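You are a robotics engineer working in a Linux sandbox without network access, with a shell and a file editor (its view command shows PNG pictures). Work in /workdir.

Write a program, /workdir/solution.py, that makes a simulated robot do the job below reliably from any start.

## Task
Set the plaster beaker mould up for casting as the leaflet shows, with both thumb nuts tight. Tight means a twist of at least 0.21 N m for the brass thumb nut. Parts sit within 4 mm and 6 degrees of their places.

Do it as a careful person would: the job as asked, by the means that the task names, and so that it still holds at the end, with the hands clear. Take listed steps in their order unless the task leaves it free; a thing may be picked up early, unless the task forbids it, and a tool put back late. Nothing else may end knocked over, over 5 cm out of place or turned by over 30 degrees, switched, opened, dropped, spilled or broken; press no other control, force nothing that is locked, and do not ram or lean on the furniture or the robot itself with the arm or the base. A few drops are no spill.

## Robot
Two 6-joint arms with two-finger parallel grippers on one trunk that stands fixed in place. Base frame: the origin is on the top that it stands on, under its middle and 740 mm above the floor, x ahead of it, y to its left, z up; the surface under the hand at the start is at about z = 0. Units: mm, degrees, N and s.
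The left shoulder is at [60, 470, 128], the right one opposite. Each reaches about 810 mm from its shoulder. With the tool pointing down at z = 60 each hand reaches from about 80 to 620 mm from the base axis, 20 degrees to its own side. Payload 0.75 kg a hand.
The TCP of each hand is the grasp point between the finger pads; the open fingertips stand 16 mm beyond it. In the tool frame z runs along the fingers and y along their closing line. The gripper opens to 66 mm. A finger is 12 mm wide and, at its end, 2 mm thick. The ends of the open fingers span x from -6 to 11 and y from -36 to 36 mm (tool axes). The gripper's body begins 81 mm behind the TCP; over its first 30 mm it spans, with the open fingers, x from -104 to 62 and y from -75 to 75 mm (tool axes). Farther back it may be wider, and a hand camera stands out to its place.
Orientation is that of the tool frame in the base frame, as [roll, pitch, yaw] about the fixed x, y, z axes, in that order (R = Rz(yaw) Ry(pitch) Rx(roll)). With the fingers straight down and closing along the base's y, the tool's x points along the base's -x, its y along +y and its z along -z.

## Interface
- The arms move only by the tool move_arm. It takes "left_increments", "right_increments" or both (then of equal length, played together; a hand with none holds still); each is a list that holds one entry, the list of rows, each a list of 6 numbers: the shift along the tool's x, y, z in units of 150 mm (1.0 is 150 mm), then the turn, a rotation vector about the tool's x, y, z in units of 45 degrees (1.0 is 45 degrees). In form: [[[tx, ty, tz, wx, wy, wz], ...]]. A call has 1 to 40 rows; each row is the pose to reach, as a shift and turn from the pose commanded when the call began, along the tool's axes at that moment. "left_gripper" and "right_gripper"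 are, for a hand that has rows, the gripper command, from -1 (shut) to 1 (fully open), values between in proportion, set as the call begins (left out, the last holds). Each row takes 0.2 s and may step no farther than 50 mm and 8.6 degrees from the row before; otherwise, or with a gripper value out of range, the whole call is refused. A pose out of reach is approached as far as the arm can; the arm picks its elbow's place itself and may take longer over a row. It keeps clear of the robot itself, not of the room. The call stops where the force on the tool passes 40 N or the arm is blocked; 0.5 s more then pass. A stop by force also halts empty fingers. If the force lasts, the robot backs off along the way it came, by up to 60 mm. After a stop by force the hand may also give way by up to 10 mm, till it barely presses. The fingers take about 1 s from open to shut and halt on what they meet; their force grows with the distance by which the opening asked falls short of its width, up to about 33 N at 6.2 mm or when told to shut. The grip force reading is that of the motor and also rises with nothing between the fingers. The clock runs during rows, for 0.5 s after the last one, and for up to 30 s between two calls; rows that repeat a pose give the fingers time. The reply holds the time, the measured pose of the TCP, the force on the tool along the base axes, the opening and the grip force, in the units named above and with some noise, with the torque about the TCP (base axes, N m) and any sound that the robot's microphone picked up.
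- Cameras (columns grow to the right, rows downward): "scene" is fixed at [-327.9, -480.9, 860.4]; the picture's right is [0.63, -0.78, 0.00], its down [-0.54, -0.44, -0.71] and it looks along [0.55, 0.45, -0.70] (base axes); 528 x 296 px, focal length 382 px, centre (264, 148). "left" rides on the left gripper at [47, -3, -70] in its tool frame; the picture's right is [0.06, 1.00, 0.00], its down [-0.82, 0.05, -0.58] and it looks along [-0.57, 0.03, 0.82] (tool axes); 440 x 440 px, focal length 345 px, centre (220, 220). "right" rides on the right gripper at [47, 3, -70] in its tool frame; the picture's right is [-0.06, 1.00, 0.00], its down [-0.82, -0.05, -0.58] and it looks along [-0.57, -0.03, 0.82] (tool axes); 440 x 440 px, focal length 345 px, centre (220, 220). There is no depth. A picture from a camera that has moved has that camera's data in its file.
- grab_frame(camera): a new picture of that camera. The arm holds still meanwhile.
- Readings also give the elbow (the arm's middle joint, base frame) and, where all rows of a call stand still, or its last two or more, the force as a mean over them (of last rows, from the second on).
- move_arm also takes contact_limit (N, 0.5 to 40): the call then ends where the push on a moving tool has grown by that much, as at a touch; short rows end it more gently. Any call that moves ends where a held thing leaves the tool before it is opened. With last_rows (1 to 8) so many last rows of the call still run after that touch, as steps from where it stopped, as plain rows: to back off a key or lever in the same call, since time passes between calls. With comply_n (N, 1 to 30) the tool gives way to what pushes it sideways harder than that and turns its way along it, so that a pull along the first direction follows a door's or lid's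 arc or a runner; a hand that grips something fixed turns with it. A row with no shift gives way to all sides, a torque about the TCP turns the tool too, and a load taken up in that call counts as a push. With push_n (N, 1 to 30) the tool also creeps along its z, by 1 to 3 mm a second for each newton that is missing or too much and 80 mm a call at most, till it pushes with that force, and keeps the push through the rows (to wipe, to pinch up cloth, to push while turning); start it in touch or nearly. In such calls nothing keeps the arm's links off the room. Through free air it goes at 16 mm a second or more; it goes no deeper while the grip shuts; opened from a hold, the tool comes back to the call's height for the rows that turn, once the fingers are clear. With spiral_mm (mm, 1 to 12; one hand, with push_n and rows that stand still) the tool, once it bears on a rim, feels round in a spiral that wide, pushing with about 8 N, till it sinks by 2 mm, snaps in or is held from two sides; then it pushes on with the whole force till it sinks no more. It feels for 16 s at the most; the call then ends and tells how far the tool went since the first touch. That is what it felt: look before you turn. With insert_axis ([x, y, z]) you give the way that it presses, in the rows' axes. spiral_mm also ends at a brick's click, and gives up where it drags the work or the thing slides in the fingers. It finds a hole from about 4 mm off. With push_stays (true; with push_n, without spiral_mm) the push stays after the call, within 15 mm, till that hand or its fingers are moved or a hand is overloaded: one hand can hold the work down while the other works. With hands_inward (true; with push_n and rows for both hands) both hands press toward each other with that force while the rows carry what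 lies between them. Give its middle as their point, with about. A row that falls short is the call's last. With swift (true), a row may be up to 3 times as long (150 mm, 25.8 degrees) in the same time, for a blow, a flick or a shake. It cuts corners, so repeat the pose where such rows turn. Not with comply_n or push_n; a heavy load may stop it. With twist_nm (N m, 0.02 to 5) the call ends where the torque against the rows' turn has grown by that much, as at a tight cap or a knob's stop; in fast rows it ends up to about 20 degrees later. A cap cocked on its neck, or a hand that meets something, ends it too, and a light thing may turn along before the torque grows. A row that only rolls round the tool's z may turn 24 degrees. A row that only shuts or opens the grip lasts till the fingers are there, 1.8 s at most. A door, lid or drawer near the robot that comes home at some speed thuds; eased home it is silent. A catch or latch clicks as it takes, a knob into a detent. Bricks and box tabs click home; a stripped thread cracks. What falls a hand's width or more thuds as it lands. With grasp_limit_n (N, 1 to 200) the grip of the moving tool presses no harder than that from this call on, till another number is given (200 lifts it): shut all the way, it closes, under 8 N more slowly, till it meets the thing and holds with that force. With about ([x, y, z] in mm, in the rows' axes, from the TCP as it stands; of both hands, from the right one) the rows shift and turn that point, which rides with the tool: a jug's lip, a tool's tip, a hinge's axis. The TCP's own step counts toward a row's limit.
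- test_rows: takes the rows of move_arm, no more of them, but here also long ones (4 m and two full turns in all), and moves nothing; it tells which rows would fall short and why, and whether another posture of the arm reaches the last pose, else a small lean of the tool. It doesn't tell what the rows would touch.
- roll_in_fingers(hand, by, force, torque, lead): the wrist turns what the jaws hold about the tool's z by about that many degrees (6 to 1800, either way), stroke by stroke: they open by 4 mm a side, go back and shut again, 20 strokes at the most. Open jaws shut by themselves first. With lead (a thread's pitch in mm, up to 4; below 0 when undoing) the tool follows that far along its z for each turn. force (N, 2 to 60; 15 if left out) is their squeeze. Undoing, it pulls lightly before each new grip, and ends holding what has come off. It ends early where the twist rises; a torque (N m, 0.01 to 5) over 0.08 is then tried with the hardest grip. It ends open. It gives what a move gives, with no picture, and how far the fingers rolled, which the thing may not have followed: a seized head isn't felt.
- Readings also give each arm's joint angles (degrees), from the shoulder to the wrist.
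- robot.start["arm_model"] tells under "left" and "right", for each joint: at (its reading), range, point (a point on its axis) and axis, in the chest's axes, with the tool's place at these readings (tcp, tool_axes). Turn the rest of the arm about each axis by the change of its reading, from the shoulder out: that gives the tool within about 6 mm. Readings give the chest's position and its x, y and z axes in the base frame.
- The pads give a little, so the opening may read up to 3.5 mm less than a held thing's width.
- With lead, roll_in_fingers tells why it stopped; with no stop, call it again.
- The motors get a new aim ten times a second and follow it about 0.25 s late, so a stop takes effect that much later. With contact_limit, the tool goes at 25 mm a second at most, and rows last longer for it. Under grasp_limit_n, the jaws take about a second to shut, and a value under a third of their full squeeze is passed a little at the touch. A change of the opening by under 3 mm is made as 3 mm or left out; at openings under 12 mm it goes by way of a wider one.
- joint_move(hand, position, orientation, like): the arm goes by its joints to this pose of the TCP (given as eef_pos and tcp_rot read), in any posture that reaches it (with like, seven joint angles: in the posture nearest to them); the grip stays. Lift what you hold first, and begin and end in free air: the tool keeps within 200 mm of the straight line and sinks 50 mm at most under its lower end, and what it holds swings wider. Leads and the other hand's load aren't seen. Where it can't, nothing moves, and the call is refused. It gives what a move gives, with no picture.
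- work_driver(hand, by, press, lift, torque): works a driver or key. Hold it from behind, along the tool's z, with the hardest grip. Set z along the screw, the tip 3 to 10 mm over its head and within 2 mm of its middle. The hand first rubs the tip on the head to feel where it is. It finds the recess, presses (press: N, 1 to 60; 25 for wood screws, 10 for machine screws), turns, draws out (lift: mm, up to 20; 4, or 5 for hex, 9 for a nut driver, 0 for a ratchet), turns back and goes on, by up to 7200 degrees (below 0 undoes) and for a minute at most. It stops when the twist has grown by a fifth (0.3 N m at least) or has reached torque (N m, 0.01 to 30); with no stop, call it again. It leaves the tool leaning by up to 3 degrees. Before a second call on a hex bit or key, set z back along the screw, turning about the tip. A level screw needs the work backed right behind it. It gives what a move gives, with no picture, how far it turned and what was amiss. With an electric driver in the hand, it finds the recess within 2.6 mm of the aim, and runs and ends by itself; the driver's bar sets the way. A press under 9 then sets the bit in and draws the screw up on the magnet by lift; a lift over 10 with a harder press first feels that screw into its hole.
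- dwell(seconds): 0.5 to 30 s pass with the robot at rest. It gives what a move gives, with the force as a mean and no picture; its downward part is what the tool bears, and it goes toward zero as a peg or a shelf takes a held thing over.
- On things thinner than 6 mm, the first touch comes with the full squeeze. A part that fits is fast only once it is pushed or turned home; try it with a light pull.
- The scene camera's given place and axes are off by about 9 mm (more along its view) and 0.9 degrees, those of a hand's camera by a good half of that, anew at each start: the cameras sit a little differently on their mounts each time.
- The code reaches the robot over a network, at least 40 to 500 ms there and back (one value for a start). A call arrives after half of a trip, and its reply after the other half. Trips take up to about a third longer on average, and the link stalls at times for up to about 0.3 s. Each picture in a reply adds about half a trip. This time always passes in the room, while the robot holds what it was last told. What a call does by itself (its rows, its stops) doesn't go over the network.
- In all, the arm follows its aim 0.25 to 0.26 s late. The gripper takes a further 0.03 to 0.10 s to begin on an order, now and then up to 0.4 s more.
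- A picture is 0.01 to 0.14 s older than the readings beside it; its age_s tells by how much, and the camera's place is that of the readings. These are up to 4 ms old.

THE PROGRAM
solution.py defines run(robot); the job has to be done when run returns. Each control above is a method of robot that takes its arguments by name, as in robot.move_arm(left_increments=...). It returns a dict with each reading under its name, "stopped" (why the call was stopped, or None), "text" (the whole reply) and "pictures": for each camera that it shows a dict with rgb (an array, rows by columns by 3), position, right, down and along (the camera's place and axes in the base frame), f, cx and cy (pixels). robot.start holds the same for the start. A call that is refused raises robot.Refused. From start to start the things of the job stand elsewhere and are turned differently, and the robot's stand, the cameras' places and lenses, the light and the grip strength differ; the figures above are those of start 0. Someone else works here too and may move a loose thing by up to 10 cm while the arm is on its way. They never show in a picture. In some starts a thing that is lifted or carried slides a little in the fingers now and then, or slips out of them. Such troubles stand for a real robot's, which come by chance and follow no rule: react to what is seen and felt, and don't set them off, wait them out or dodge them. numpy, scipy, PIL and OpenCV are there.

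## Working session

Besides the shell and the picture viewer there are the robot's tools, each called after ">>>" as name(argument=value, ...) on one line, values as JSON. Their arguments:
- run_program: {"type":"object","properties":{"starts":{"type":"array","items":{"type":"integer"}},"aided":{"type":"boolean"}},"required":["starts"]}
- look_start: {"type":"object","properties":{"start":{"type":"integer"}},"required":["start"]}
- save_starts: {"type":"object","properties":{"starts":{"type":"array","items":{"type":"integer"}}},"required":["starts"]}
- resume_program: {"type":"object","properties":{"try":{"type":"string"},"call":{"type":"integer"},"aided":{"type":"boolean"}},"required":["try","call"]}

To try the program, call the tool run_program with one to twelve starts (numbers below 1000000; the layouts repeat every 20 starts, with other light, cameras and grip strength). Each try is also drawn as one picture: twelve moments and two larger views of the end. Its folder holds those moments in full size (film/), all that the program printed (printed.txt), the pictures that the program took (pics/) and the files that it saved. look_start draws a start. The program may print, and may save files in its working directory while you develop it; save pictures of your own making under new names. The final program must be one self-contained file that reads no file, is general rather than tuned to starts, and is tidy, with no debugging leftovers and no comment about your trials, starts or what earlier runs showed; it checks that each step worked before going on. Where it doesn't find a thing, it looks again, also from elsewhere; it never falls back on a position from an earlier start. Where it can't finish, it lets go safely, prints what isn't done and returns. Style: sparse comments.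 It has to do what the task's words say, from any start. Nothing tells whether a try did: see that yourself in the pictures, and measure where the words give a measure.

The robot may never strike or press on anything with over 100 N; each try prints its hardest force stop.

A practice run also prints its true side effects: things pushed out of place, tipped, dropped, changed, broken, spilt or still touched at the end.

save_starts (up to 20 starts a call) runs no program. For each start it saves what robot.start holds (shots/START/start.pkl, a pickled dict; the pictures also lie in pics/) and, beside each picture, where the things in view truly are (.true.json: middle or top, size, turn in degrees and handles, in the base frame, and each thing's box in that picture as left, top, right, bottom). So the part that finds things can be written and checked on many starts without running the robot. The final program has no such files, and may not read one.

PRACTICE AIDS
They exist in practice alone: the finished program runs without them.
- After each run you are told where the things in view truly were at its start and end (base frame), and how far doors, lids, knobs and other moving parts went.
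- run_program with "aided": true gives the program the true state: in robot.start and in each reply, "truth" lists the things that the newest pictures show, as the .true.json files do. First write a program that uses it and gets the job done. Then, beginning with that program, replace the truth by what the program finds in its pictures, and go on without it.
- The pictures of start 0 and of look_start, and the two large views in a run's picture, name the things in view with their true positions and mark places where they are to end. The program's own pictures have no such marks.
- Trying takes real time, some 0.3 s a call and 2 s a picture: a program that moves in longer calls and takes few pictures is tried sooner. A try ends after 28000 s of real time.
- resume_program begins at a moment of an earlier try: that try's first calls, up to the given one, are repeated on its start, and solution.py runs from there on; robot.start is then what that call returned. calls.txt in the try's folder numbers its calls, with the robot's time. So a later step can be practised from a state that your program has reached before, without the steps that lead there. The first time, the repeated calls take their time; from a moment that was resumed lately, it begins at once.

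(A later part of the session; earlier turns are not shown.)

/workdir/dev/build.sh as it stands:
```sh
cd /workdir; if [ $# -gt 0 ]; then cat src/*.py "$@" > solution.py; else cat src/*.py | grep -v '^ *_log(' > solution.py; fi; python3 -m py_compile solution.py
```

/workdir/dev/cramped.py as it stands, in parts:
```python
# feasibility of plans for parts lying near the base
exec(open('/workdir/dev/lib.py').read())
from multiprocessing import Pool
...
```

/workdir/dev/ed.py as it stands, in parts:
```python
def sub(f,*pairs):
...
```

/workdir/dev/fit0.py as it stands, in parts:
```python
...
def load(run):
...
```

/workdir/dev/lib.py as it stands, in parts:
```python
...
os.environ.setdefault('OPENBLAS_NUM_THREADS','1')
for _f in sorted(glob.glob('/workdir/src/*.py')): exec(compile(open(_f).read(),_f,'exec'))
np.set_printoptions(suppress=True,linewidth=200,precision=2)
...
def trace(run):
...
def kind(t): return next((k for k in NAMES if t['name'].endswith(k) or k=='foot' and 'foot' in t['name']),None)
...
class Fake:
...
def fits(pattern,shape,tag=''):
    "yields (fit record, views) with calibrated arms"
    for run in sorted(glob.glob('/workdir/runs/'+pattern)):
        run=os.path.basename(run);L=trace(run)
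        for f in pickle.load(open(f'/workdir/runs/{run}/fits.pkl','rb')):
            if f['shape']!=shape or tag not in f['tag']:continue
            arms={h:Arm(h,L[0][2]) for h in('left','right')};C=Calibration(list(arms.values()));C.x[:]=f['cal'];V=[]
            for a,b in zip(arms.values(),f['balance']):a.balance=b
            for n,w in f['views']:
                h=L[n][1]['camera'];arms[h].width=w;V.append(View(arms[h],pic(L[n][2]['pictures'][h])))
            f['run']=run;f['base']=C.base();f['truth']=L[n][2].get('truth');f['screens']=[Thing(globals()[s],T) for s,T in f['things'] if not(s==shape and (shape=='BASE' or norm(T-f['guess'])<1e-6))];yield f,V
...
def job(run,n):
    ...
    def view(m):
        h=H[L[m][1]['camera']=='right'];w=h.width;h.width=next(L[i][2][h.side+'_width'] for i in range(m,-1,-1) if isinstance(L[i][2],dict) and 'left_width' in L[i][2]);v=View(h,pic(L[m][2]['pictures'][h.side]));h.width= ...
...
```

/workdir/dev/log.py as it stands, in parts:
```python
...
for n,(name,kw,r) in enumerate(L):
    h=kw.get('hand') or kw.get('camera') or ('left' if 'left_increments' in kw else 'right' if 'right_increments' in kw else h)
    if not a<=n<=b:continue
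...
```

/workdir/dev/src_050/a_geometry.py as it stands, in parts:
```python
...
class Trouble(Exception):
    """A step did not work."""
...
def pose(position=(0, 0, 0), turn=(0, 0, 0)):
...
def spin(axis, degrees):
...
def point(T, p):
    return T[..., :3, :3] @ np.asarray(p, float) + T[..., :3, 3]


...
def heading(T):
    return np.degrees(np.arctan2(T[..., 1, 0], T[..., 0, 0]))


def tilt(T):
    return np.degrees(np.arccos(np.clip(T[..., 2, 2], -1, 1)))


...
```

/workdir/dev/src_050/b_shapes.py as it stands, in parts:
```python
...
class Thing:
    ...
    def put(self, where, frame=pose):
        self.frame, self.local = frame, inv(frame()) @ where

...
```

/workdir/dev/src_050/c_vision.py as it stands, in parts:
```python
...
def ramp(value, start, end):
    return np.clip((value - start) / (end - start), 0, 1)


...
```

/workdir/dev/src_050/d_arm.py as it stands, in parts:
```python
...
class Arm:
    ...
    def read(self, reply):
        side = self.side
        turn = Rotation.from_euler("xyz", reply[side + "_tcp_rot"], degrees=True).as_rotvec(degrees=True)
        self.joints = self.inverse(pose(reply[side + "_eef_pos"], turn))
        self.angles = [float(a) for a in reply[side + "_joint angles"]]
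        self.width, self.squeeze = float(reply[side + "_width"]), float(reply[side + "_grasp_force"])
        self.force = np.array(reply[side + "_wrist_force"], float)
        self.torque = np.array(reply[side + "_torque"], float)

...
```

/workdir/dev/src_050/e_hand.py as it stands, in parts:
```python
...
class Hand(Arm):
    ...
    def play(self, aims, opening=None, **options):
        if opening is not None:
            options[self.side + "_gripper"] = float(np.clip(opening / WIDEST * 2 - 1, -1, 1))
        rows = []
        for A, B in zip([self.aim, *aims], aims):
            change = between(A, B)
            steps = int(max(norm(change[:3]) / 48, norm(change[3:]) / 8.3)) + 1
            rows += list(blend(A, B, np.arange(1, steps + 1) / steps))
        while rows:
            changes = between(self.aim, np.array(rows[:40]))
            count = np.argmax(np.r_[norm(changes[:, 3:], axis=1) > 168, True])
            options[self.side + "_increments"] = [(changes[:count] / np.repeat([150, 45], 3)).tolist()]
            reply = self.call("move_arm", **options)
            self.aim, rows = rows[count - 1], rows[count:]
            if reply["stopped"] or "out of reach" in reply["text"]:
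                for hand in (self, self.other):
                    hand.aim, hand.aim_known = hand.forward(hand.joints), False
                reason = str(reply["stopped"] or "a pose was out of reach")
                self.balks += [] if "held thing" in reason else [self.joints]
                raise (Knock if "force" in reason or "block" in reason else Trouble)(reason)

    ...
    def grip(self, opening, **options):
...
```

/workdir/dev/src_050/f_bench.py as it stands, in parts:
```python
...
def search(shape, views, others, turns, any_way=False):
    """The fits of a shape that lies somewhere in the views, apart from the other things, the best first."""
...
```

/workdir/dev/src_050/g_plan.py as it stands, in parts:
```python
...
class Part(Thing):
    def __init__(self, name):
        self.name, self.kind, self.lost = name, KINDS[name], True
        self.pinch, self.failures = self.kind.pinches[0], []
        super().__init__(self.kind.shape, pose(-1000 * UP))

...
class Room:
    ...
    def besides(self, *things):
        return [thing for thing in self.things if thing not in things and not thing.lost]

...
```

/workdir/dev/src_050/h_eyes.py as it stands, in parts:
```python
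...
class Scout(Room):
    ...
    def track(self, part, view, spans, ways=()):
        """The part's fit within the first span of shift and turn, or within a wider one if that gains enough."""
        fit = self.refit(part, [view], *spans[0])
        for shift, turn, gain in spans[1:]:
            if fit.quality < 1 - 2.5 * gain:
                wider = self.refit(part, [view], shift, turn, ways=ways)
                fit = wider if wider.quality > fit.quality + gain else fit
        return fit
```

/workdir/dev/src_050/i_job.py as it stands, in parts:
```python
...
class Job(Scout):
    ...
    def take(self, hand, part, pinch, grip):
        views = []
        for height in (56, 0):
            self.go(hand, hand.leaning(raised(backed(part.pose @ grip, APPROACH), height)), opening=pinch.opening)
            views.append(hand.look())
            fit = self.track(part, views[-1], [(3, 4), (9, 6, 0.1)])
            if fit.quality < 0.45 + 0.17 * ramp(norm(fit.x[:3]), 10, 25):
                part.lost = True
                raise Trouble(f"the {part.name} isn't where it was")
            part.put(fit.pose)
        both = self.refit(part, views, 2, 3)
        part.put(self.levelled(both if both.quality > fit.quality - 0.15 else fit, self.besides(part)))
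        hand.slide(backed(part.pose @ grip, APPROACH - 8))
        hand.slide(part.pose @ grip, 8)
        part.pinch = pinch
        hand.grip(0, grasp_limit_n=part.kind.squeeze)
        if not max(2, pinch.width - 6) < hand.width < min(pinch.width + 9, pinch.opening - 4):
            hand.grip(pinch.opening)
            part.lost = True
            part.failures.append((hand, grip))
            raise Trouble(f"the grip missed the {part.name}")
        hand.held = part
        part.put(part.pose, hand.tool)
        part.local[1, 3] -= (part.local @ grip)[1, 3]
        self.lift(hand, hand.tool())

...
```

```bash
cd /workdir; cat > dev/moved.py <<'E'
exec(open('/workdir/dev/lib.py').read())
def _log(*a,**k):pass
def takes():
    for run in sys.argv[1:]:
        L=trace(run);F=[f for f in pickle.load(open(f'/workdir/runs/{run}/fits.pkl','rb')) if f['shape'] and f['tag']=='take' and len(f['views'])==2]
        for f in F:
            J=job(run,f['n']);V=[J.view(n) for n,w in f['views']]
            part=min((p for p in J.parts.values() if p.shape is globals()[f['shape']]),key=lambda p:norm(p.pose-f['guess']))
            part.put(f['pose']);yield run,f,J,part,V
rng=np.random.default_rng(1)
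for run,f,J,part,V in takes():
    T=part.pose.copy();out=[]
    for v in V:
        fit=J.track(part,v,[(3,4),(9,6,.1)]);t=time.process_time()
        R=search(part.shape,[v],J.besides(part),part.kind.turns);t=time.process_time()-t
        d=lambda r:norm(point(r.pose,part.shape.middle)-point(T,part.shape.middle))
        near=max([r.quality for r in R if d(r)<10],default=0);far=max([r.quality for r in R if d(r)>=10],default=0)
        out.append('q%.2f near%.2f far%.2f %.1fs'%(fit.quality,near,far,t))
    fooled=[]
    for k in range(4):
        a=rng.uniform(0,360) if k>1 else heading(T)+180*k+rng.normal()*8;r=rng.uniform(20,90)
        part.put(pose(spin(2,a)[:3,0]*r)@T@pose(part.shape.middle)@spin(2,rng.normal()*4)@pose(-part.shape.middle));qs=[]
        for v in V:
            fit=J.track(part,v,[(3,4),(9,6,.1)]);qs.append(round(fit.quality,2))
            if fit.quality<0.45+0.17*ramp(norm(fit.x[:3]),10,25):break
            part.put(fit.pose)
        else:
            if d(fit)>8:fooled.append((round(d(fit)),*map(float,qs)))
    print(run[4:],f['n'],f['shape'],'z%d t%d'%(T[2,3],tilt(T)),*out,fooled or '',sep=' | ',flush=True)
E
(python3 dev/moved.py 041_start121 041_start122 041_start123 041_start124 041_start125 039_start107 > /tmp/m1.txt 2>&1 & python3 dev/moved.py 041_start128 041_start129 041_start131 041_start135 041_start147 > /tmp/m2.txt 2>&1; wait); cat /tmp/m1.txt /tmp/m2.txt | sed 's/start//' | cut -c1-190
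```

```text
121 | 50 | FOOT | z14 t0 | q0.92 near0.92 far0.00 0.6s | q0.91 near0.91 far0.44 0.5s | 
121 | 79 | HALF | z13 t0 | q0.95 near0.35 far0.64 0.6s | q0.95 near0.95 far0.57 0.5s | 
121 | 107 | HALF | z56 t89 | q0.97 near0.22 far0.66 0.5s | q0.97 near0.60 far0.60 0.5s | [(31, 0.46, 0.53)]
121 | 129 | HALF | z13 t0 | q0.93 near0.94 far0.69 0.5s | q0.94 near0.81 far0.60 0.5s | [(68, 0.57, 0.56), (73, 0.54, 0.57)]
121 | 156 | HALF | z0 t0 | q0.96 near0.96 far0.41 0.5s | q0.94 near0.95 far0.25 0.5s | [(85, 0.6000000238418579, 0.6600000262260437)]
121 | 191 | HOOP | z12 t0 | q0.88 near0.87 far0.83 0.5s | q0.91 near0.89 far0.84 0.4s | [(9, 0.83, 0.86)]
121 | 221 | HOOP | z11 t0 | q0.93 near0.93 far0.88 0.5s | q0.86 near0.87 far0.89 0.5s | [(70, 0.55, 0.7), (87, 0.71, 0.69), (9, 0.9, 0.91)]
121 | 402 | COLLAR | z11 t0 | q0.93 near0.93 far0.45 0.4s | q0.87 near0.87 far0.29 0.4s | 
121 | 431 | BAR | z12 t0 | q0.95 near0.95 far0.48 0.5s | q0.97 near0.97 far0.46 0.5s | 
121 | 484 | NUT | z13 t1 | q0.88 near0.91 far0.00 0.1s | q0.90 near0.91 far0.00 0.1s | 
121 | 702 | NUT | z13 t0 | q0.83 near0.85 far0.00 0.1s | q0.89 near0.89 far0.00 0.1s | 
121 | 929 | FUNNEL | z13 t1 | q0.95 near0.95 far0.00 0.2s | q0.96 near0.96 far0.55 0.4s | 
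122 | 52 | FOOT | z13 t0 | q0.89 near0.89 far0.00 0.5s | q0.85 near0.85 far0.22 0.5s | 
122 | 97 | HALF | z13 t0 | q0.94 near0.94 far0.66 0.6s | q0.96 near0.83 far0.71 0.6s | [(76, 0.68, 0.71)]
122 | 127 | HALF | z11 t0 | q0.89 near0.89 far0.65 0.5s | q0.92 near0.92 far0.22 0.5s | 
122 | 160 | HOOP | z11 t0 | q0.97 near0.96 far0.75 0.4s | q0.96 near0.94 far0.79 0.5s | [(24, 0.76, 0.79), (83, 0.64, 0.89)]
122 | 294 | COLLAR | z10 t0 | q0.89 near0.89 far0.00 0.1s | q0.89 near0.89 far0.24 0.3s | 
122 | 323 | BAR | z9 t5 | q0.97 near0.97 far0.53 0.5s | q0.97 near0.97 far0.44 0.5s | 
122 | 356 | NUT | z13 t0 | q0.91 near0.91 far0.00 0.1s | q0.90 near0.90 far0.00 0.1s | 
122 | 586 | NUT | z13 t1 | q0.85 near0.84 far0.00 0.1s | q0.90 near0.91 far0.00 0.1s | 
122 | 822 | FUNNEL | z12 t0 | q0.95 near0.51 far0.60 0.2s | q0.75 near0.75 far0.45 0.3s | 
123 | 50 | FOOT | z13 t0 | q0.91 near0.91 far0.00 0.5s | q0.84 near0.00 far0.39 0.4s | [(103, 0.55, 0.84), (90, 0.66, 0.8)]
123 | 100 | HALF | z12 t0 | q0.91 near0.91 far0.71 0.5s | q0.93 near0.93 far0.54 0.5s | 
123 | 120 | HALF | z12 t0 | q0.95 near0.00 far0.18 0.6s | q0.96 near0.00 far0.29 0.6s | [(44, 0.66, 0.5799999833106995)]
123 | 151 | HALF | z8 t11 | q0.89 near0.89 far0.48 0.5s | q0.96 near0.94 far0.34 0.5s | 
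123 | 182 | HOOP | z12 t0 | q0.96 near0.94 far0.71 0.4s | q0.87 near0.84 far0.87 0.4s | [(83, 0.73, 0.85)]
123 | 330 | COLLAR | z10 t2 | q0.84 near0.85 far0.00 0.1s | q0.94 near0.94 far0.00 0.1s | 
123 | 361 | BAR | z12 t0 | q0.95 near0.95 far0.48 0.5s | q0.96 near0.97 far0.45 0.5s | [(81, 0.62, 0.69)]
123 | 400 | NUT | z13 t2 | q0.87 near0.90 far0.00 0.1s | q0.91 near0.89 far0.00 0.1s | 
123 | 634 | NUT | z12 t0 | q0.93 near0.93 far0.00 0.1s | q0.89 near0.89 far0.00 0.1s | 
123 | 917 | FUNNEL | z16 t0 | q0.95 near0.95 far0.00 0.1s | q0.95 near0.95 far0.69 0.3s | 
124 | 50 | FOOT | z13 t0 | q0.86 near0.86 far0.00 0.5s | q0.86 near0.86 far0.00 0.5s | 
124 | 94 | HALF | z13 t0 | q0.95 near0.95 far0.61 0.5s | q0.93 near0.80 far0.71 0.5s | [(70, 0.57, 0.71), (19, 0.65, 0.61), (78, 0.77, 0.52), (72, 0.63, 0.59)]
124 | 123 | HALF | z11 t0 | q0.92 near0.92 far0.46 0.5s | q0.96 near0.96 far0.41 0.5s | 
124 | 156 | HOOP | z11 t0 | q0.89 near0.89 far0.66 0.2s | q0.87 near0.86 far0.80 0.5s | 
124 | 355 | COLLAR | z10 t0 | q0.89 near0.88 far0.32 0.2s | q0.88 near0.87 far0.31 0.5s | 
124 | 383 | BAR | z10 t5 | q0.94 near0.94 far0.57 0.5s | q0.96 near0.00 far0.00 0.5s | 
124 | 424 | NUT | z13 t0 | q0.87 near0.83 far0.00 0.1s | q0.87 near0.85 far0.00 0.1s | 
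124 | 714 | NUT | z13 t0 | q0.88 near0.88 far0.00 0.1s | q0.92 near0.92 far0.00 0.1s | 
124 | 948 | FUNNEL | z16 t0 | q0.95 near0.94 far0.46 0.2s | q0.89 near0.89 far0.47 0.3s | 
125 | 50 | FOOT | z13 t0 | q0.91 near0.91 far0.00 0.5s | q0.84 near0.84 far0.00 0.5s | 
125 | 78 | HALF | z13 t0 | q0.96 near0.97 far0.72 0.5s | q0.95 near0.95 far0.69 0.5s | [(71, 0.65, 0.61)]
125 | 107 | HALF | z11 t0 | q0.95 near0.96 far0.67 0.5s | q0.95 near0.95 far0.53 0.5s | 
125 | 140 | HOOP | z10 t9 | q0.96 near0.96 far0.76 0.2s | q0.95 near0.87 far0.71 0.5s | 
125 | 162 | HOOP | z11 t0 | q0.92 near0.91 far0.69 0.4s | q0.95 near0.95 far0.86 0.5s | [(12, 0.77, 0.91), (86, 0.68, 0.92)]
125 | 311 | COLLAR | z13 t0 | q0.88 near0.90 far0.00 0.1s | q0.88 near0.87 far0.00 0.1s | 
125 | 338 | BAR | z12 t11 | q0.97 near0.97 far0.59 0.5s | q0.98 near0.97 far0.61 0.5s | [(80, 0.66, 0.6)]
125 | 372 | NUT | z15 t0 | q0.93 near0.76 far0.00 0.1s | q0.95 near0.94 far0.00 0.1s | 
125 | 571 | NUT | z12 t2 | q0.89 near0.88 far0.00 0.1s | q0.93 near0.93 far0.00 0.1s | 
125 | 591 | NUT | z14 t1 | q0.91 near0.84 far0.00 0.1s | q0.93 near0.91 far0.00 0.1s | 
125 | 813 | FUNNEL | z16 t0 | q0.96 near0.95 far0.60 0.2s | q0.94 near0.93 far0.00 0.3s | 
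125 | 834 | FUNNEL | z15 t0 | q0.93 near0.93 far0.00 0.1s | q0.93 near0.94 far0.59 0.2s | 
107 | 50 | FOOT | z12 t0 | q0.92 near0.92 far0.31 0.6s | q0.89 near0.89 far0.29 0.6s | 
107 | 74 | FOOT | z37 t3 | q0.79 near0.00 far0.71 0.6s | q0.89 near0.00 far0.56 0.6s | 
107 | 123 | HALF | z12 t0 | q0.96 near0.96 far0.73 0.6s | q0.92 near0.95 far0.68 0.5s | 
107 | 189 | HALF | z10 t10 | q0.97 near0.00 far0.95 0.6s | q0.95 near0.00 far0.68 0.6s | [(47, 0.46, 0.52), (53, 0.5600000023841858, 0.62)]
107 | 220 | HOOP | z12 t0 | q0.92 near0.91 far0.83 0.6s | q0.93 near0.95 far0.72 0.4s | [(33, 0.78, 0.8)]
107 | 260 | HOOP | z12 t0 | q0.94 near0.95 far0.52 0.2s | q0.98 near0.97 far0.77 0.5s | [(43, 0.49, 0.61)]
107 | 310 | HOOP | z116 t19 | q0.97 near0.00 far0.00 0.2s | q0.95 near0.00 far0.44 0.5s | [(40, 0.48, 0.54), (21, 0.92, 0.88), (38, 0.79, 0.79)]
107 | 434 | COLLAR | z10 t0 | q0.88 near0.88 far0.00 0.2s | q0.88 near0.89 far0.00 0.3s | 
107 | 462 | BAR | z12 t0 | q0.95 near0.95 far0.56 0.5s | q0.98 near0.98 far0.47 0.5s | 
107 | 484 | BAR | z11 t0 | q0.96 near0.95 far0.54 0.5s | q0.96 near0.96 far0.50 0.5s | [(75, 0.67, 0.66), (83, 0.61, 0.67)]
107 | 524 | NUT | z9 t46 | q0.87 near0.63 far0.00 0.1s | q0.88 near0.67 far0.00 0.1s | 
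107 | 776 | NUT | z12 t0 | q0.88 near0.88 far0.00 0.1s | q0.91 near0.90 far0.00 0.1s | 
107 | 1089 | FUNNEL | z12 t0 | q0.96 near0.77 far0.49 0.2s | q0.84 near0.81 far0.00 0.2s | 
128 | 50 | FOOT | z13 t0 | q0.87 near0.87 far0.00 0.6s | q0.84 near0.85 far0.24 0.5s | [(89, 0.77, 0.88)]
128 | 78 | HALF | z12 t0 | q0.96 near0.95 far0.60 0.5s | q0.97 near0.77 far0.57 0.6s | [(58, 0.56, 0.51)]
128 | 108 | HALF | z12 t0 | q0.95 near0.95 far0.66 0.5s | q0.94 near0.94 far0.70 0.6s | [(74, 0.72, 0.75)]
128 | 155 | HALF | z44 t90 | q0.98 near0.00 far0.59 0.6s | q0.97 near0.00 far0.38 0.5s | [(79, 0.46, 0.58), (96, 0.78, 0.91)]
128 | 195 | HALF | z12 t0 | q0.91 near0.90 far0.47 0.5s | q0.94 near0.83 far0.53 0.6s | [(72, 0.57, 0.53), (14, 0.69, 0.71)]
128 | 228 | HOOP | z12 t0 | q0.88 near0.88 far0.83 0.4s | q0.93 near0.82 far0.90 0.5s | [(19, 0.83, 0.84), (87, 0.86, 0.67)]
128 | 366 | COLLAR | z11 t0 | q0.87 near0.68 far0.00 0.1s | q0.87 near0.87 far0.00 0.2s | 
128 | 395 | BAR | z12 t0 | q0.97 near0.97 far0.47 0.5s | q0.97 near0.97 far0.56 0.5s | [(80, 0.65, 0.69)]
128 | 435 | NUT | z12 t0 | q0.92 near0.90 far0.00 0.1s | q0.90 near0.91 far0.00 0.1s | 
128 | 650 | NUT | z11 t54 | q0.88 near0.57 far0.00 0.1s | q0.90 near0.59 far0.00 0.1s | 
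128 | 872 | FUNNEL | z13 t0 | q0.96 near0.96 far0.65 0.2s | q0.91 near0.91 far0.58 0.3s | 
129 | 50 | FOOT | z11 t0 | q0.85 near0.85 far0.00 0.5s | q0.79 near0.79 far0.00 0.5s | 
129 | 110 | HALF | z11 t0 | q0.86 near0.86 far0.60 0.5s | q0.90 near0.90 far0.68 0.5s | [(11, 0.63, 0.71), (69, 0.71, 0.6299999952316284)]
129 | 140 | HALF | z12 t0 | q0.94 near0.68 far0.59 0.5s | q0.96 near0.84 far0.72 0.5s | [(62, 0.59, 0.68)]
129 | 171 | HOOP | z12 t0 | q0.94 near0.96 far0.66 0.4s | q0.93 near0.93 far0.84 0.5s | [(28, 0.76, 0.84), (21, 0.8, 0.81)]
129 | 202 | HOOP | z12 t0 | q0.93 near0.94 far0.72 0.3s | q0.91 near0.92 far0.83 0.5s | [(28, 0.77, 0.81), (85, 0.78, 0.76)]
129 | 352 | COLLAR | z12 t1 | q0.89 near0.90 far0.36 0.1s | q0.85 near0.85 far0.00 0.1s | 
129 | 381 | BAR | z12 t0 | q0.95 near0.00 far0.58 0.4s | q0.94 near0.94 far0.51 0.5s | 
129 | 417 | NUT | z13 t0 | q0.87 near0.86 far0.00 0.1s | q0.94 near0.93 far0.00 0.1s | 
129 | 683 | NUT | z12 t1 | q0.86 near0.85 far0.00 0.1s | q0.89 near0.89 far0.00 0.1s | 
129 | 935 | FUNNEL | z17 t0 | q0.93 near0.93 far0.00 0.2s | q0.98 near0.97 far0.70 0.3s | 
129 | 959 | FUNNEL | z12 t0 | q0.95 near0.94 far0.00 0.1s | q0.95 near0.94 far0.56 0.2s | 
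131 | 50 | FOOT | z13 t0 | q0.90 near0.90 far0.00 0.5s | q0.89 near0.89 far0.00 0.5s | 
131 | 78 | HALF | z12 t0 | q0.91 near0.92 far0.65 0.6s | q0.96 near0.96 far0.73 0.6s | [(9, 0.62, 0.8), (66, 0.47, 0.59)]
131 | 108 | HALF | z4 t12 | q0.87 near0.76 far0.48 0.6s | q0.96 near0.96 far0.80 0.5s | 
131 | 143 | HOOP | z8 t7 | q0.96 near0.95 far0.85 0.5s | q0.92 near0.88 far0.77 0.5s | 
131 | 273 | COLLAR | z10 t0 | q0.91 near0.91 far0.45 0.5s | q0.91 near0.91 far0.37 0.4s | 
131 | 304 | BAR | z9 t5 | q0.97 near0.97 far0.48 0.5s | q0.98 near0.98 far0.45 0.5s | 
131 | 326 | BAR | z9 t5 | q0.97 near0.97 far0.54 0.5s | q0.97 near0.98 far0.57 0.5s | 
131 | 366 | NUT | z13 t2 | q0.94 near0.94 far0.00 0.1s | q0.94 near0.94 far0.00 0.1s | 
131 | 626 | NUT | z13 t0 | q0.91 near0.91 far0.00 0.1s | q0.89 near0.90 far0.00 0.1s | 
131 | 861 | FUNNEL | z13 t2 | q0.97 near0.97 far0.00 0.1s | q0.93 near0.93 far0.00 0.2s | 
135 | 50 | FOOT | z12 t0 | q0.88 near0.87 far0.28 0.5s | q0.86 near0.86 far0.36 0.5s | 
135 | 79 | HALF | z11 t0 | q0.95 near0.96 far0.66 0.5s | q0.88 near0.89 far0.63 0.5s | [(50, 0.61, 0.55)]
135 | 120 | HALF | z12 t0 | q0.98 near0.98 far0.62 0.5s | q0.94 near0.84 far0.71 0.5s | [(50, 0.69, 0.7), (43, 0.65, 0.65)]
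147 | 50 | FOOT | z12 t0 | q0.91 near0.92 far0.27 0.5s | q0.87 near0.87 far0.29 0.5s | 
147 | 78 | FOOT | z13 t0 | q0.85 near0.85 far0.00 0.5s | q0.86 near0.87 far0.00 0.5s | 
147 | 123 | HALF | z12 t0 | q0.94 near0.95 far0.52 0.6s | q0.91 near0.65 far0.67 0.5s | [(77, 0.66, 0.66)]
147 | 153 | HALF | z11 t11 | q0.96 near0.96 far0.96 0.5s | q0.95 near0.95 far0.58 0.5s | 
147 | 188 | HOOP | z12 t0 | q0.94 near0.94 far0.68 0.3s | q0.98 near0.98 far0.80 0.5s | 
147 | 363 | COLLAR | z10 t0 | q0.92 near0.91 far0.26 0.2s | q0.89 near0.88 far0.00 0.1s | 
147 | 394 | BAR | z12 t0 | q0.97 near0.97 far0.47 0.5s | q0.97 near0.97 far0.46 0.5s | [(80, 0.67, 0.7)]
147 | 415 | BAR | z11 t0 | q0.96 near0.96 far0.64 0.5s | q0.97 near0.97 far0.51 0.5s | 
147 | 455 | NUT | z9 t46 | q0.83 near0.62 far0.00 0.1s | q0.87 near0.73 far0.00 0.1s | 
147 | 691 | NUT | z12 t0 | q0.90 near0.90 far0.00 0.1s | q0.88 near0.88 far0.00 0.1s | 
147 | 724 | NUT | z13 t2 | q0.89 near0.88 far0.00 0.1s | q0.91 near0.90 far0.00 0.1s | 
147 | 1009 | FUNNEL | z12 t0 | q0.96 near0.74 far0.55 0.2s | q0.85 near0.84 far0.58 0.2s | 
```

```bash
cd /workdir; cat dev/ed.py; python3 - <<'E'
exec(open('/workdir/dev/ed.py').read())
import re
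def rep(f,a,b):
    s=open('/workdir/src/'+f).read();assert s.count(a)==1,(f,a,s.count(a));open('/workdir/src/'+f,'w').write(s.replace(a,b))
rep('i_job.py','''            fit = self.track(part, views[-1], [(3, 4), (9, 6, 0.1)])
            if fit.quality < 0.45 + 0.17 * ramp(norm(fit.x[:3]), 10, 25):
                part.lost = True
                raise Trouble(f"the {part.name} isn't where it was")
            part.put(fit.pose)
''','''            fit = self.confirm(part, views[-1])
''')
rep('i_job.py','''        part.pinch = pinch
        hand.grip(0, grasp''','''        part.pinch, part.alarms = pinch, 0
        hand.grip(0, grasp''')
rep('g_plan.py','self.pinch, self.failures = self.kind.pinches[0], []','self.pinch, self.failures, self.alarms = self.kind.pinches[0], [], 0')
rep('h_eyes.py','''                fit = wider if wider.quality > fit.quality + gain else fit
        return fit
''','''                fit = wider if wider.quality > fit.quality + gain else fit
        return fit

    def confirm(self, part, view):
        """The fit of a part that is still at its place. One moved along its edges fits fairly, but better elsewhere."""
        fit = self.track(part, view, [(3, 4), (9, 6, 0.1)])
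        rivals = [rival.quality - 0.05 for rival in search(part.shape, [view], self.besides(part), part.kind.turns)
                  if 8 < norm(point(rival.pose, part.shape.middle) - point(fit.pose, part.shape.middle)) < 130]
        least = max(0.45 + 0.17 * ramp(norm(fit.x[:3]), 10, 25), max([0.76] + rivals) - 0.1 * part.alarms)
        if fit.quality < least:
            part.lost, part.alarms = True, part.alarms + 1
            raise Trouble(f"the {part.name} isn't where it was")
        part.put(fit.pose)
        return fit
''')
E
cat > dev/moved.py <<'E'
exec(open('/workdir/dev/lib.py').read())
def _log(*a,**k):pass
def takes():
    for run in sys.argv[1:]:
        L=trace(run);F=[f for f in pickle.load(open(f'/workdir/runs/{run}/fits.pkl','rb')) if f['shape'] and f['tag']=='take' and len(f['views'])==2]
        for f in F:
            J=job(run,f['n']);V=[J.view(n) for n,w in f['views']]
            part=min((p for p in J.parts.values() if p.shape is globals()[f['shape']]),key=lambda p:norm(p.pose-f['guess']))
            part.put(f['pose']);yield run,f,J,part,V
rng=np.random.default_rng(1);N=Counter()
for run,f,J,part,V in takes():
    T=part.pose.copy();out=[]
    d=lambda r:norm(point(r.pose,part.shape.middle)-point(T,part.shape.middle))
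    def passes(P):
        part.put(P);part.lost=False;part.alarms=0
        try:return [J.confirm(part,v) for v in V]
        except Trouble:return None
    N['true']+=1
    if not passes(T):out.append('FALSE ALARM');N['alarm']+=1
    for k in range(4):
        a=rng.uniform(0,360) if k>1 else heading(T)+180*k+rng.normal()*8;r=rng.uniform(20,90);N['moved']+=1
        R=passes(pose(spin(2,a)[:3,0]*r)@T@pose(part.shape.middle)@spin(2,rng.normal()*4)@pose(-part.shape.middle))
        if R and d(R[-1])>8:out.append('fooled %d '%d(R[-1])+' '.join('%.2f/%d'%(r.quality,r.count) for r in R));N['fooled']+=1
    if out:print(run[4:],f['n'],f['shape'],'z%d t%d'%(T[2,3],tilt(T)),*out,sep=' | ',flush=True)
print(N)
E
(python3 dev/moved.py 041_start121 041_start122 041_start123 041_start124 041_start125 039_start107 039_start127 > /tmp/m1.txt 2>&1 & python3 dev/moved.py 041_start128 041_start129 041_start131 041_start135 041_start147 042_start135 048_start121 > /tmp/m2.txt 2>&1; wait); cat /tmp/m1.txt /tmp/m2.txt | sed 's/start//' | cut -c1-190
```

```text
def sub(f,*pairs):
    f='/workdir/src/'+[n for n in __import__('os').listdir('/workdir/src') if n.startswith(f+'_')][0] if len(f)==1 else f
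    s=open(f).read()
    for a,b in zip(pairs[::2],pairs[1::2]):
        if isinstance(a,tuple):
            i=s.index(a[0]);j=s.index(a[1],i+1) if a[1] else len(s);s=s[:i]+b+s[j:];continue
        assert s.count(a)==1,(f,a,s.count(a));s=s.replace(a,b)
    open(f,'w').write(s)
121 | 191 | HOOP | z12 t0 | fooled 8 0.83/259 0.86/164
121 | 221 | HOOP | z11 t0 | fooled 8 0.90/260 0.91/164
122 | 822 | FUNNEL | z12 t0 | FALSE ALARM
107 | 310 | HOOP | z116 t19 | fooled 21 0.92/203 0.88/139 | fooled 38 0.79/204 0.79/95
Counter({'moved': 304, 'true': 76, 'fooled': 4, 'alarm': 1})
128 | 155 | HALF | z44 t90 | fooled 95 0.78/173 0.91/120
135 | 141 | HALF | z11 t89 | fooled 17 0.85/175 0.76/168 | fooled 17 0.85/175 0.77/169
135 | 177 | HALF | z11 t89 | fooled 15 0.84/215 0.77/164
135 | 249 | HALF | z11 t89 | fooled 14 0.86/212 0.77/163
135 | 357 | HALF | z11 t89 | fooled 15 0.80/175 0.78/163
135 | 384 | HALF | z11 t89 | fooled 17 0.86/172 0.76/169
135 | 454 | HALF | z10 t88 | fooled 85 0.82/111 0.92/58
135 | 526 | HALF | z11 t89 | fooled 15 0.88/174 0.77/163
135 | 562 | HALF | z11 t89 | fooled 16 0.84/219 0.76/166
135 | 635 | HALF | z11 t89 | fooled 16 0.83/219 0.76/168
121 | 44 | FUNNEL | z50 t100 | FALSE ALARM
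121 | 131 | FUNNEL | z66 t171 | FALSE ALARM
Counter({'moved': 308, 'true': 77, 'fooled': 11, 'alarm': 2})
```

```bash
cd /workdir; cat > /tmp/f.py <<'E'
exec(open('/workdir/dev/lib.py').read())
D=[];X=[];R=[]
for d in sorted(glob.glob('/workdir/runs/03[1-9]*/trace.pkl')+glob.glob('/workdir/runs/04*/trace.pkl')):
    try:L=pickle.load(open(d,'rb'));F=pickle.load(open(d.replace('trace','fits'),'rb'))
    except Exception as e:continue
    for i,(n,kw,r) in enumerate(L):
        if n=='move_arm' and isinstance(r,dict) and r['who'][3:5]==['slide','take'] and isinstance(L[i-1][2],dict) and L[i-1][2].get('who',[])[3:5]==['slide','take']:
            s='left' if 'left_increments' in kw else 'right'
            D.append(norm(np.subtract(r[s+'_wrist_force'],L[i-1][2][s+'_wrist_force'])));R.append(len(kw[s+'_increments'][0]))
            if D[-1]>12:print(d[14:-10],i,round(D[-1]),r['stopped'])
    for f in F:
        if f['shape'] and f['tag']=='take' and len(f['views'])==1 and f['q']>.8:X.append(norm(f['x'][:3]))
print(len(D),np.percentile(D,[50,90,99,100]),Counter(R));print(len(X),np.percentile(X,[50,90,95,98,99,100]))
E
python3 /tmp/f.py
```

```text
031_start36 203 12 None
031_start40 574 24 None
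031_start40 811 13 None
031_start45 265 13 None
031_start45 349 15 None
031_start45 859 15 None
036_start58 12 12 None
037_start63 200 14 None
037_start63 352 23 None
037_start68 626 18 None
037_start69 290 13 None
037_start70 950 13 None
037_start74 368 18 None
037_start78 681 13 None
039_start127 955 16 None
041_start122 325 13 None
041_start123 332 14 None
041_start125 374 15 None
041_start125 815 13 None
041_start129 354 18 None
041_start129 937 13 None
041_start129 961 15 None
041_start147 417 13 None
041_start147 726 20 None
377 [ 1.83 10.41 18.27 24.26] Counter({6: 288, 7: 87, 5: 2})
749 [ 0.91  2.49  2.95  3.62  4.47 19.02]
```

```bash
cd /workdir; python3 - <<'E'
exec(open('/workdir/dev/ed.py').read())
sub('h','''        least = max(0.45 + 0.17 * ramp(norm(fit.x[:3]), 10, 25), max([0.76] + rivals) - 0.1 * part.alarms)
        if fit.quality < least:
''','''        if fit.quality + 0.1 * min(part.alarms, 3) < max([0.73 + 0.22 * ramp(norm(fit.x[:3]), 5, 12)] + rivals):
''')
E
(python3 dev/moved.py 041_start121 041_start122 041_start123 041_start124 041_start125 039_start107 039_start127 > /tmp/m1.txt 2>&1 & python3 dev/moved.py 041_start128 041_start129 041_start131 041_start135 041_start147 042_start135 048_start121 > /tmp/m2.txt 2>&1; wait); cat /tmp/m1.txt /tmp/m2.txt | sed 's/start//' | cut -c1-190
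```

```text
107 | 310 | HOOP | z116 t19 | fooled 21 0.92/203 0.88/139
Counter({'moved': 304, 'true': 76, 'fooled': 1})
121 | 44 | FUNNEL | z50 t100 | FALSE ALARM
121 | 131 | FUNNEL | z66 t171 | FALSE ALARM
Counter({'moved': 308, 'true': 77, 'alarm': 2})
```

```bash
cd /workdir; sh dev/build.sh; awk 'length>120' solution.py; grep -c _log solution.py; cp solution.py dev/solution_052.py; cp -r src dev/src_052; diff dev/solution_050.py solution.py
```

```text
0
1086c1086
<         self.pinch, self.failures = self.kind.pinches[0], []
---
>         self.pinch, self.failures, self.alarms = self.kind.pinches[0], [], 0
1567a1568,1578
>     def confirm(self, part, view):
>         """The fit of a part that is still at its place. One moved along its edges fits fairly, but better elsewhere."""
>         fit = self.track(part, view, [(3, 4), (9, 6, 0.1)])
>         rivals = [rival.quality - 0.05 for rival in search(part.shape, [view], self.besides(part), part.kind.turns)
>                   if 8 < norm(point(rival.pose, part.shape.middle) - point(fit.pose, part.shape.middle)) < 130]
>         if fit.quality + 0.1 * min(part.alarms, 3) < max([0.73 + 0.22 * ramp(norm(fit.x[:3]), 5, 12)] + rivals):
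>             part.lost, part.alarms = True, part.alarms + 1
>             raise Trouble(f"the {part.name} isn't where it was")
>         part.put(fit.pose)
>         return fit
> 
1614,1618c1625
<             fit = self.track(part, views[-1], [(3, 4), (9, 6, 0.1)])
<             if fit.quality < 0.45 + 0.17 * ramp(norm(fit.x[:3]), 10, 25):
<                 part.lost = True
<                 raise Trouble(f"the {part.name} isn't where it was")
<             part.put(fit.pose)
---
>             fit = self.confirm(part, views[-1])
1623c1630
<         part.pinch = pinch
---
>         part.pinch, part.alarms = pinch, 0
```

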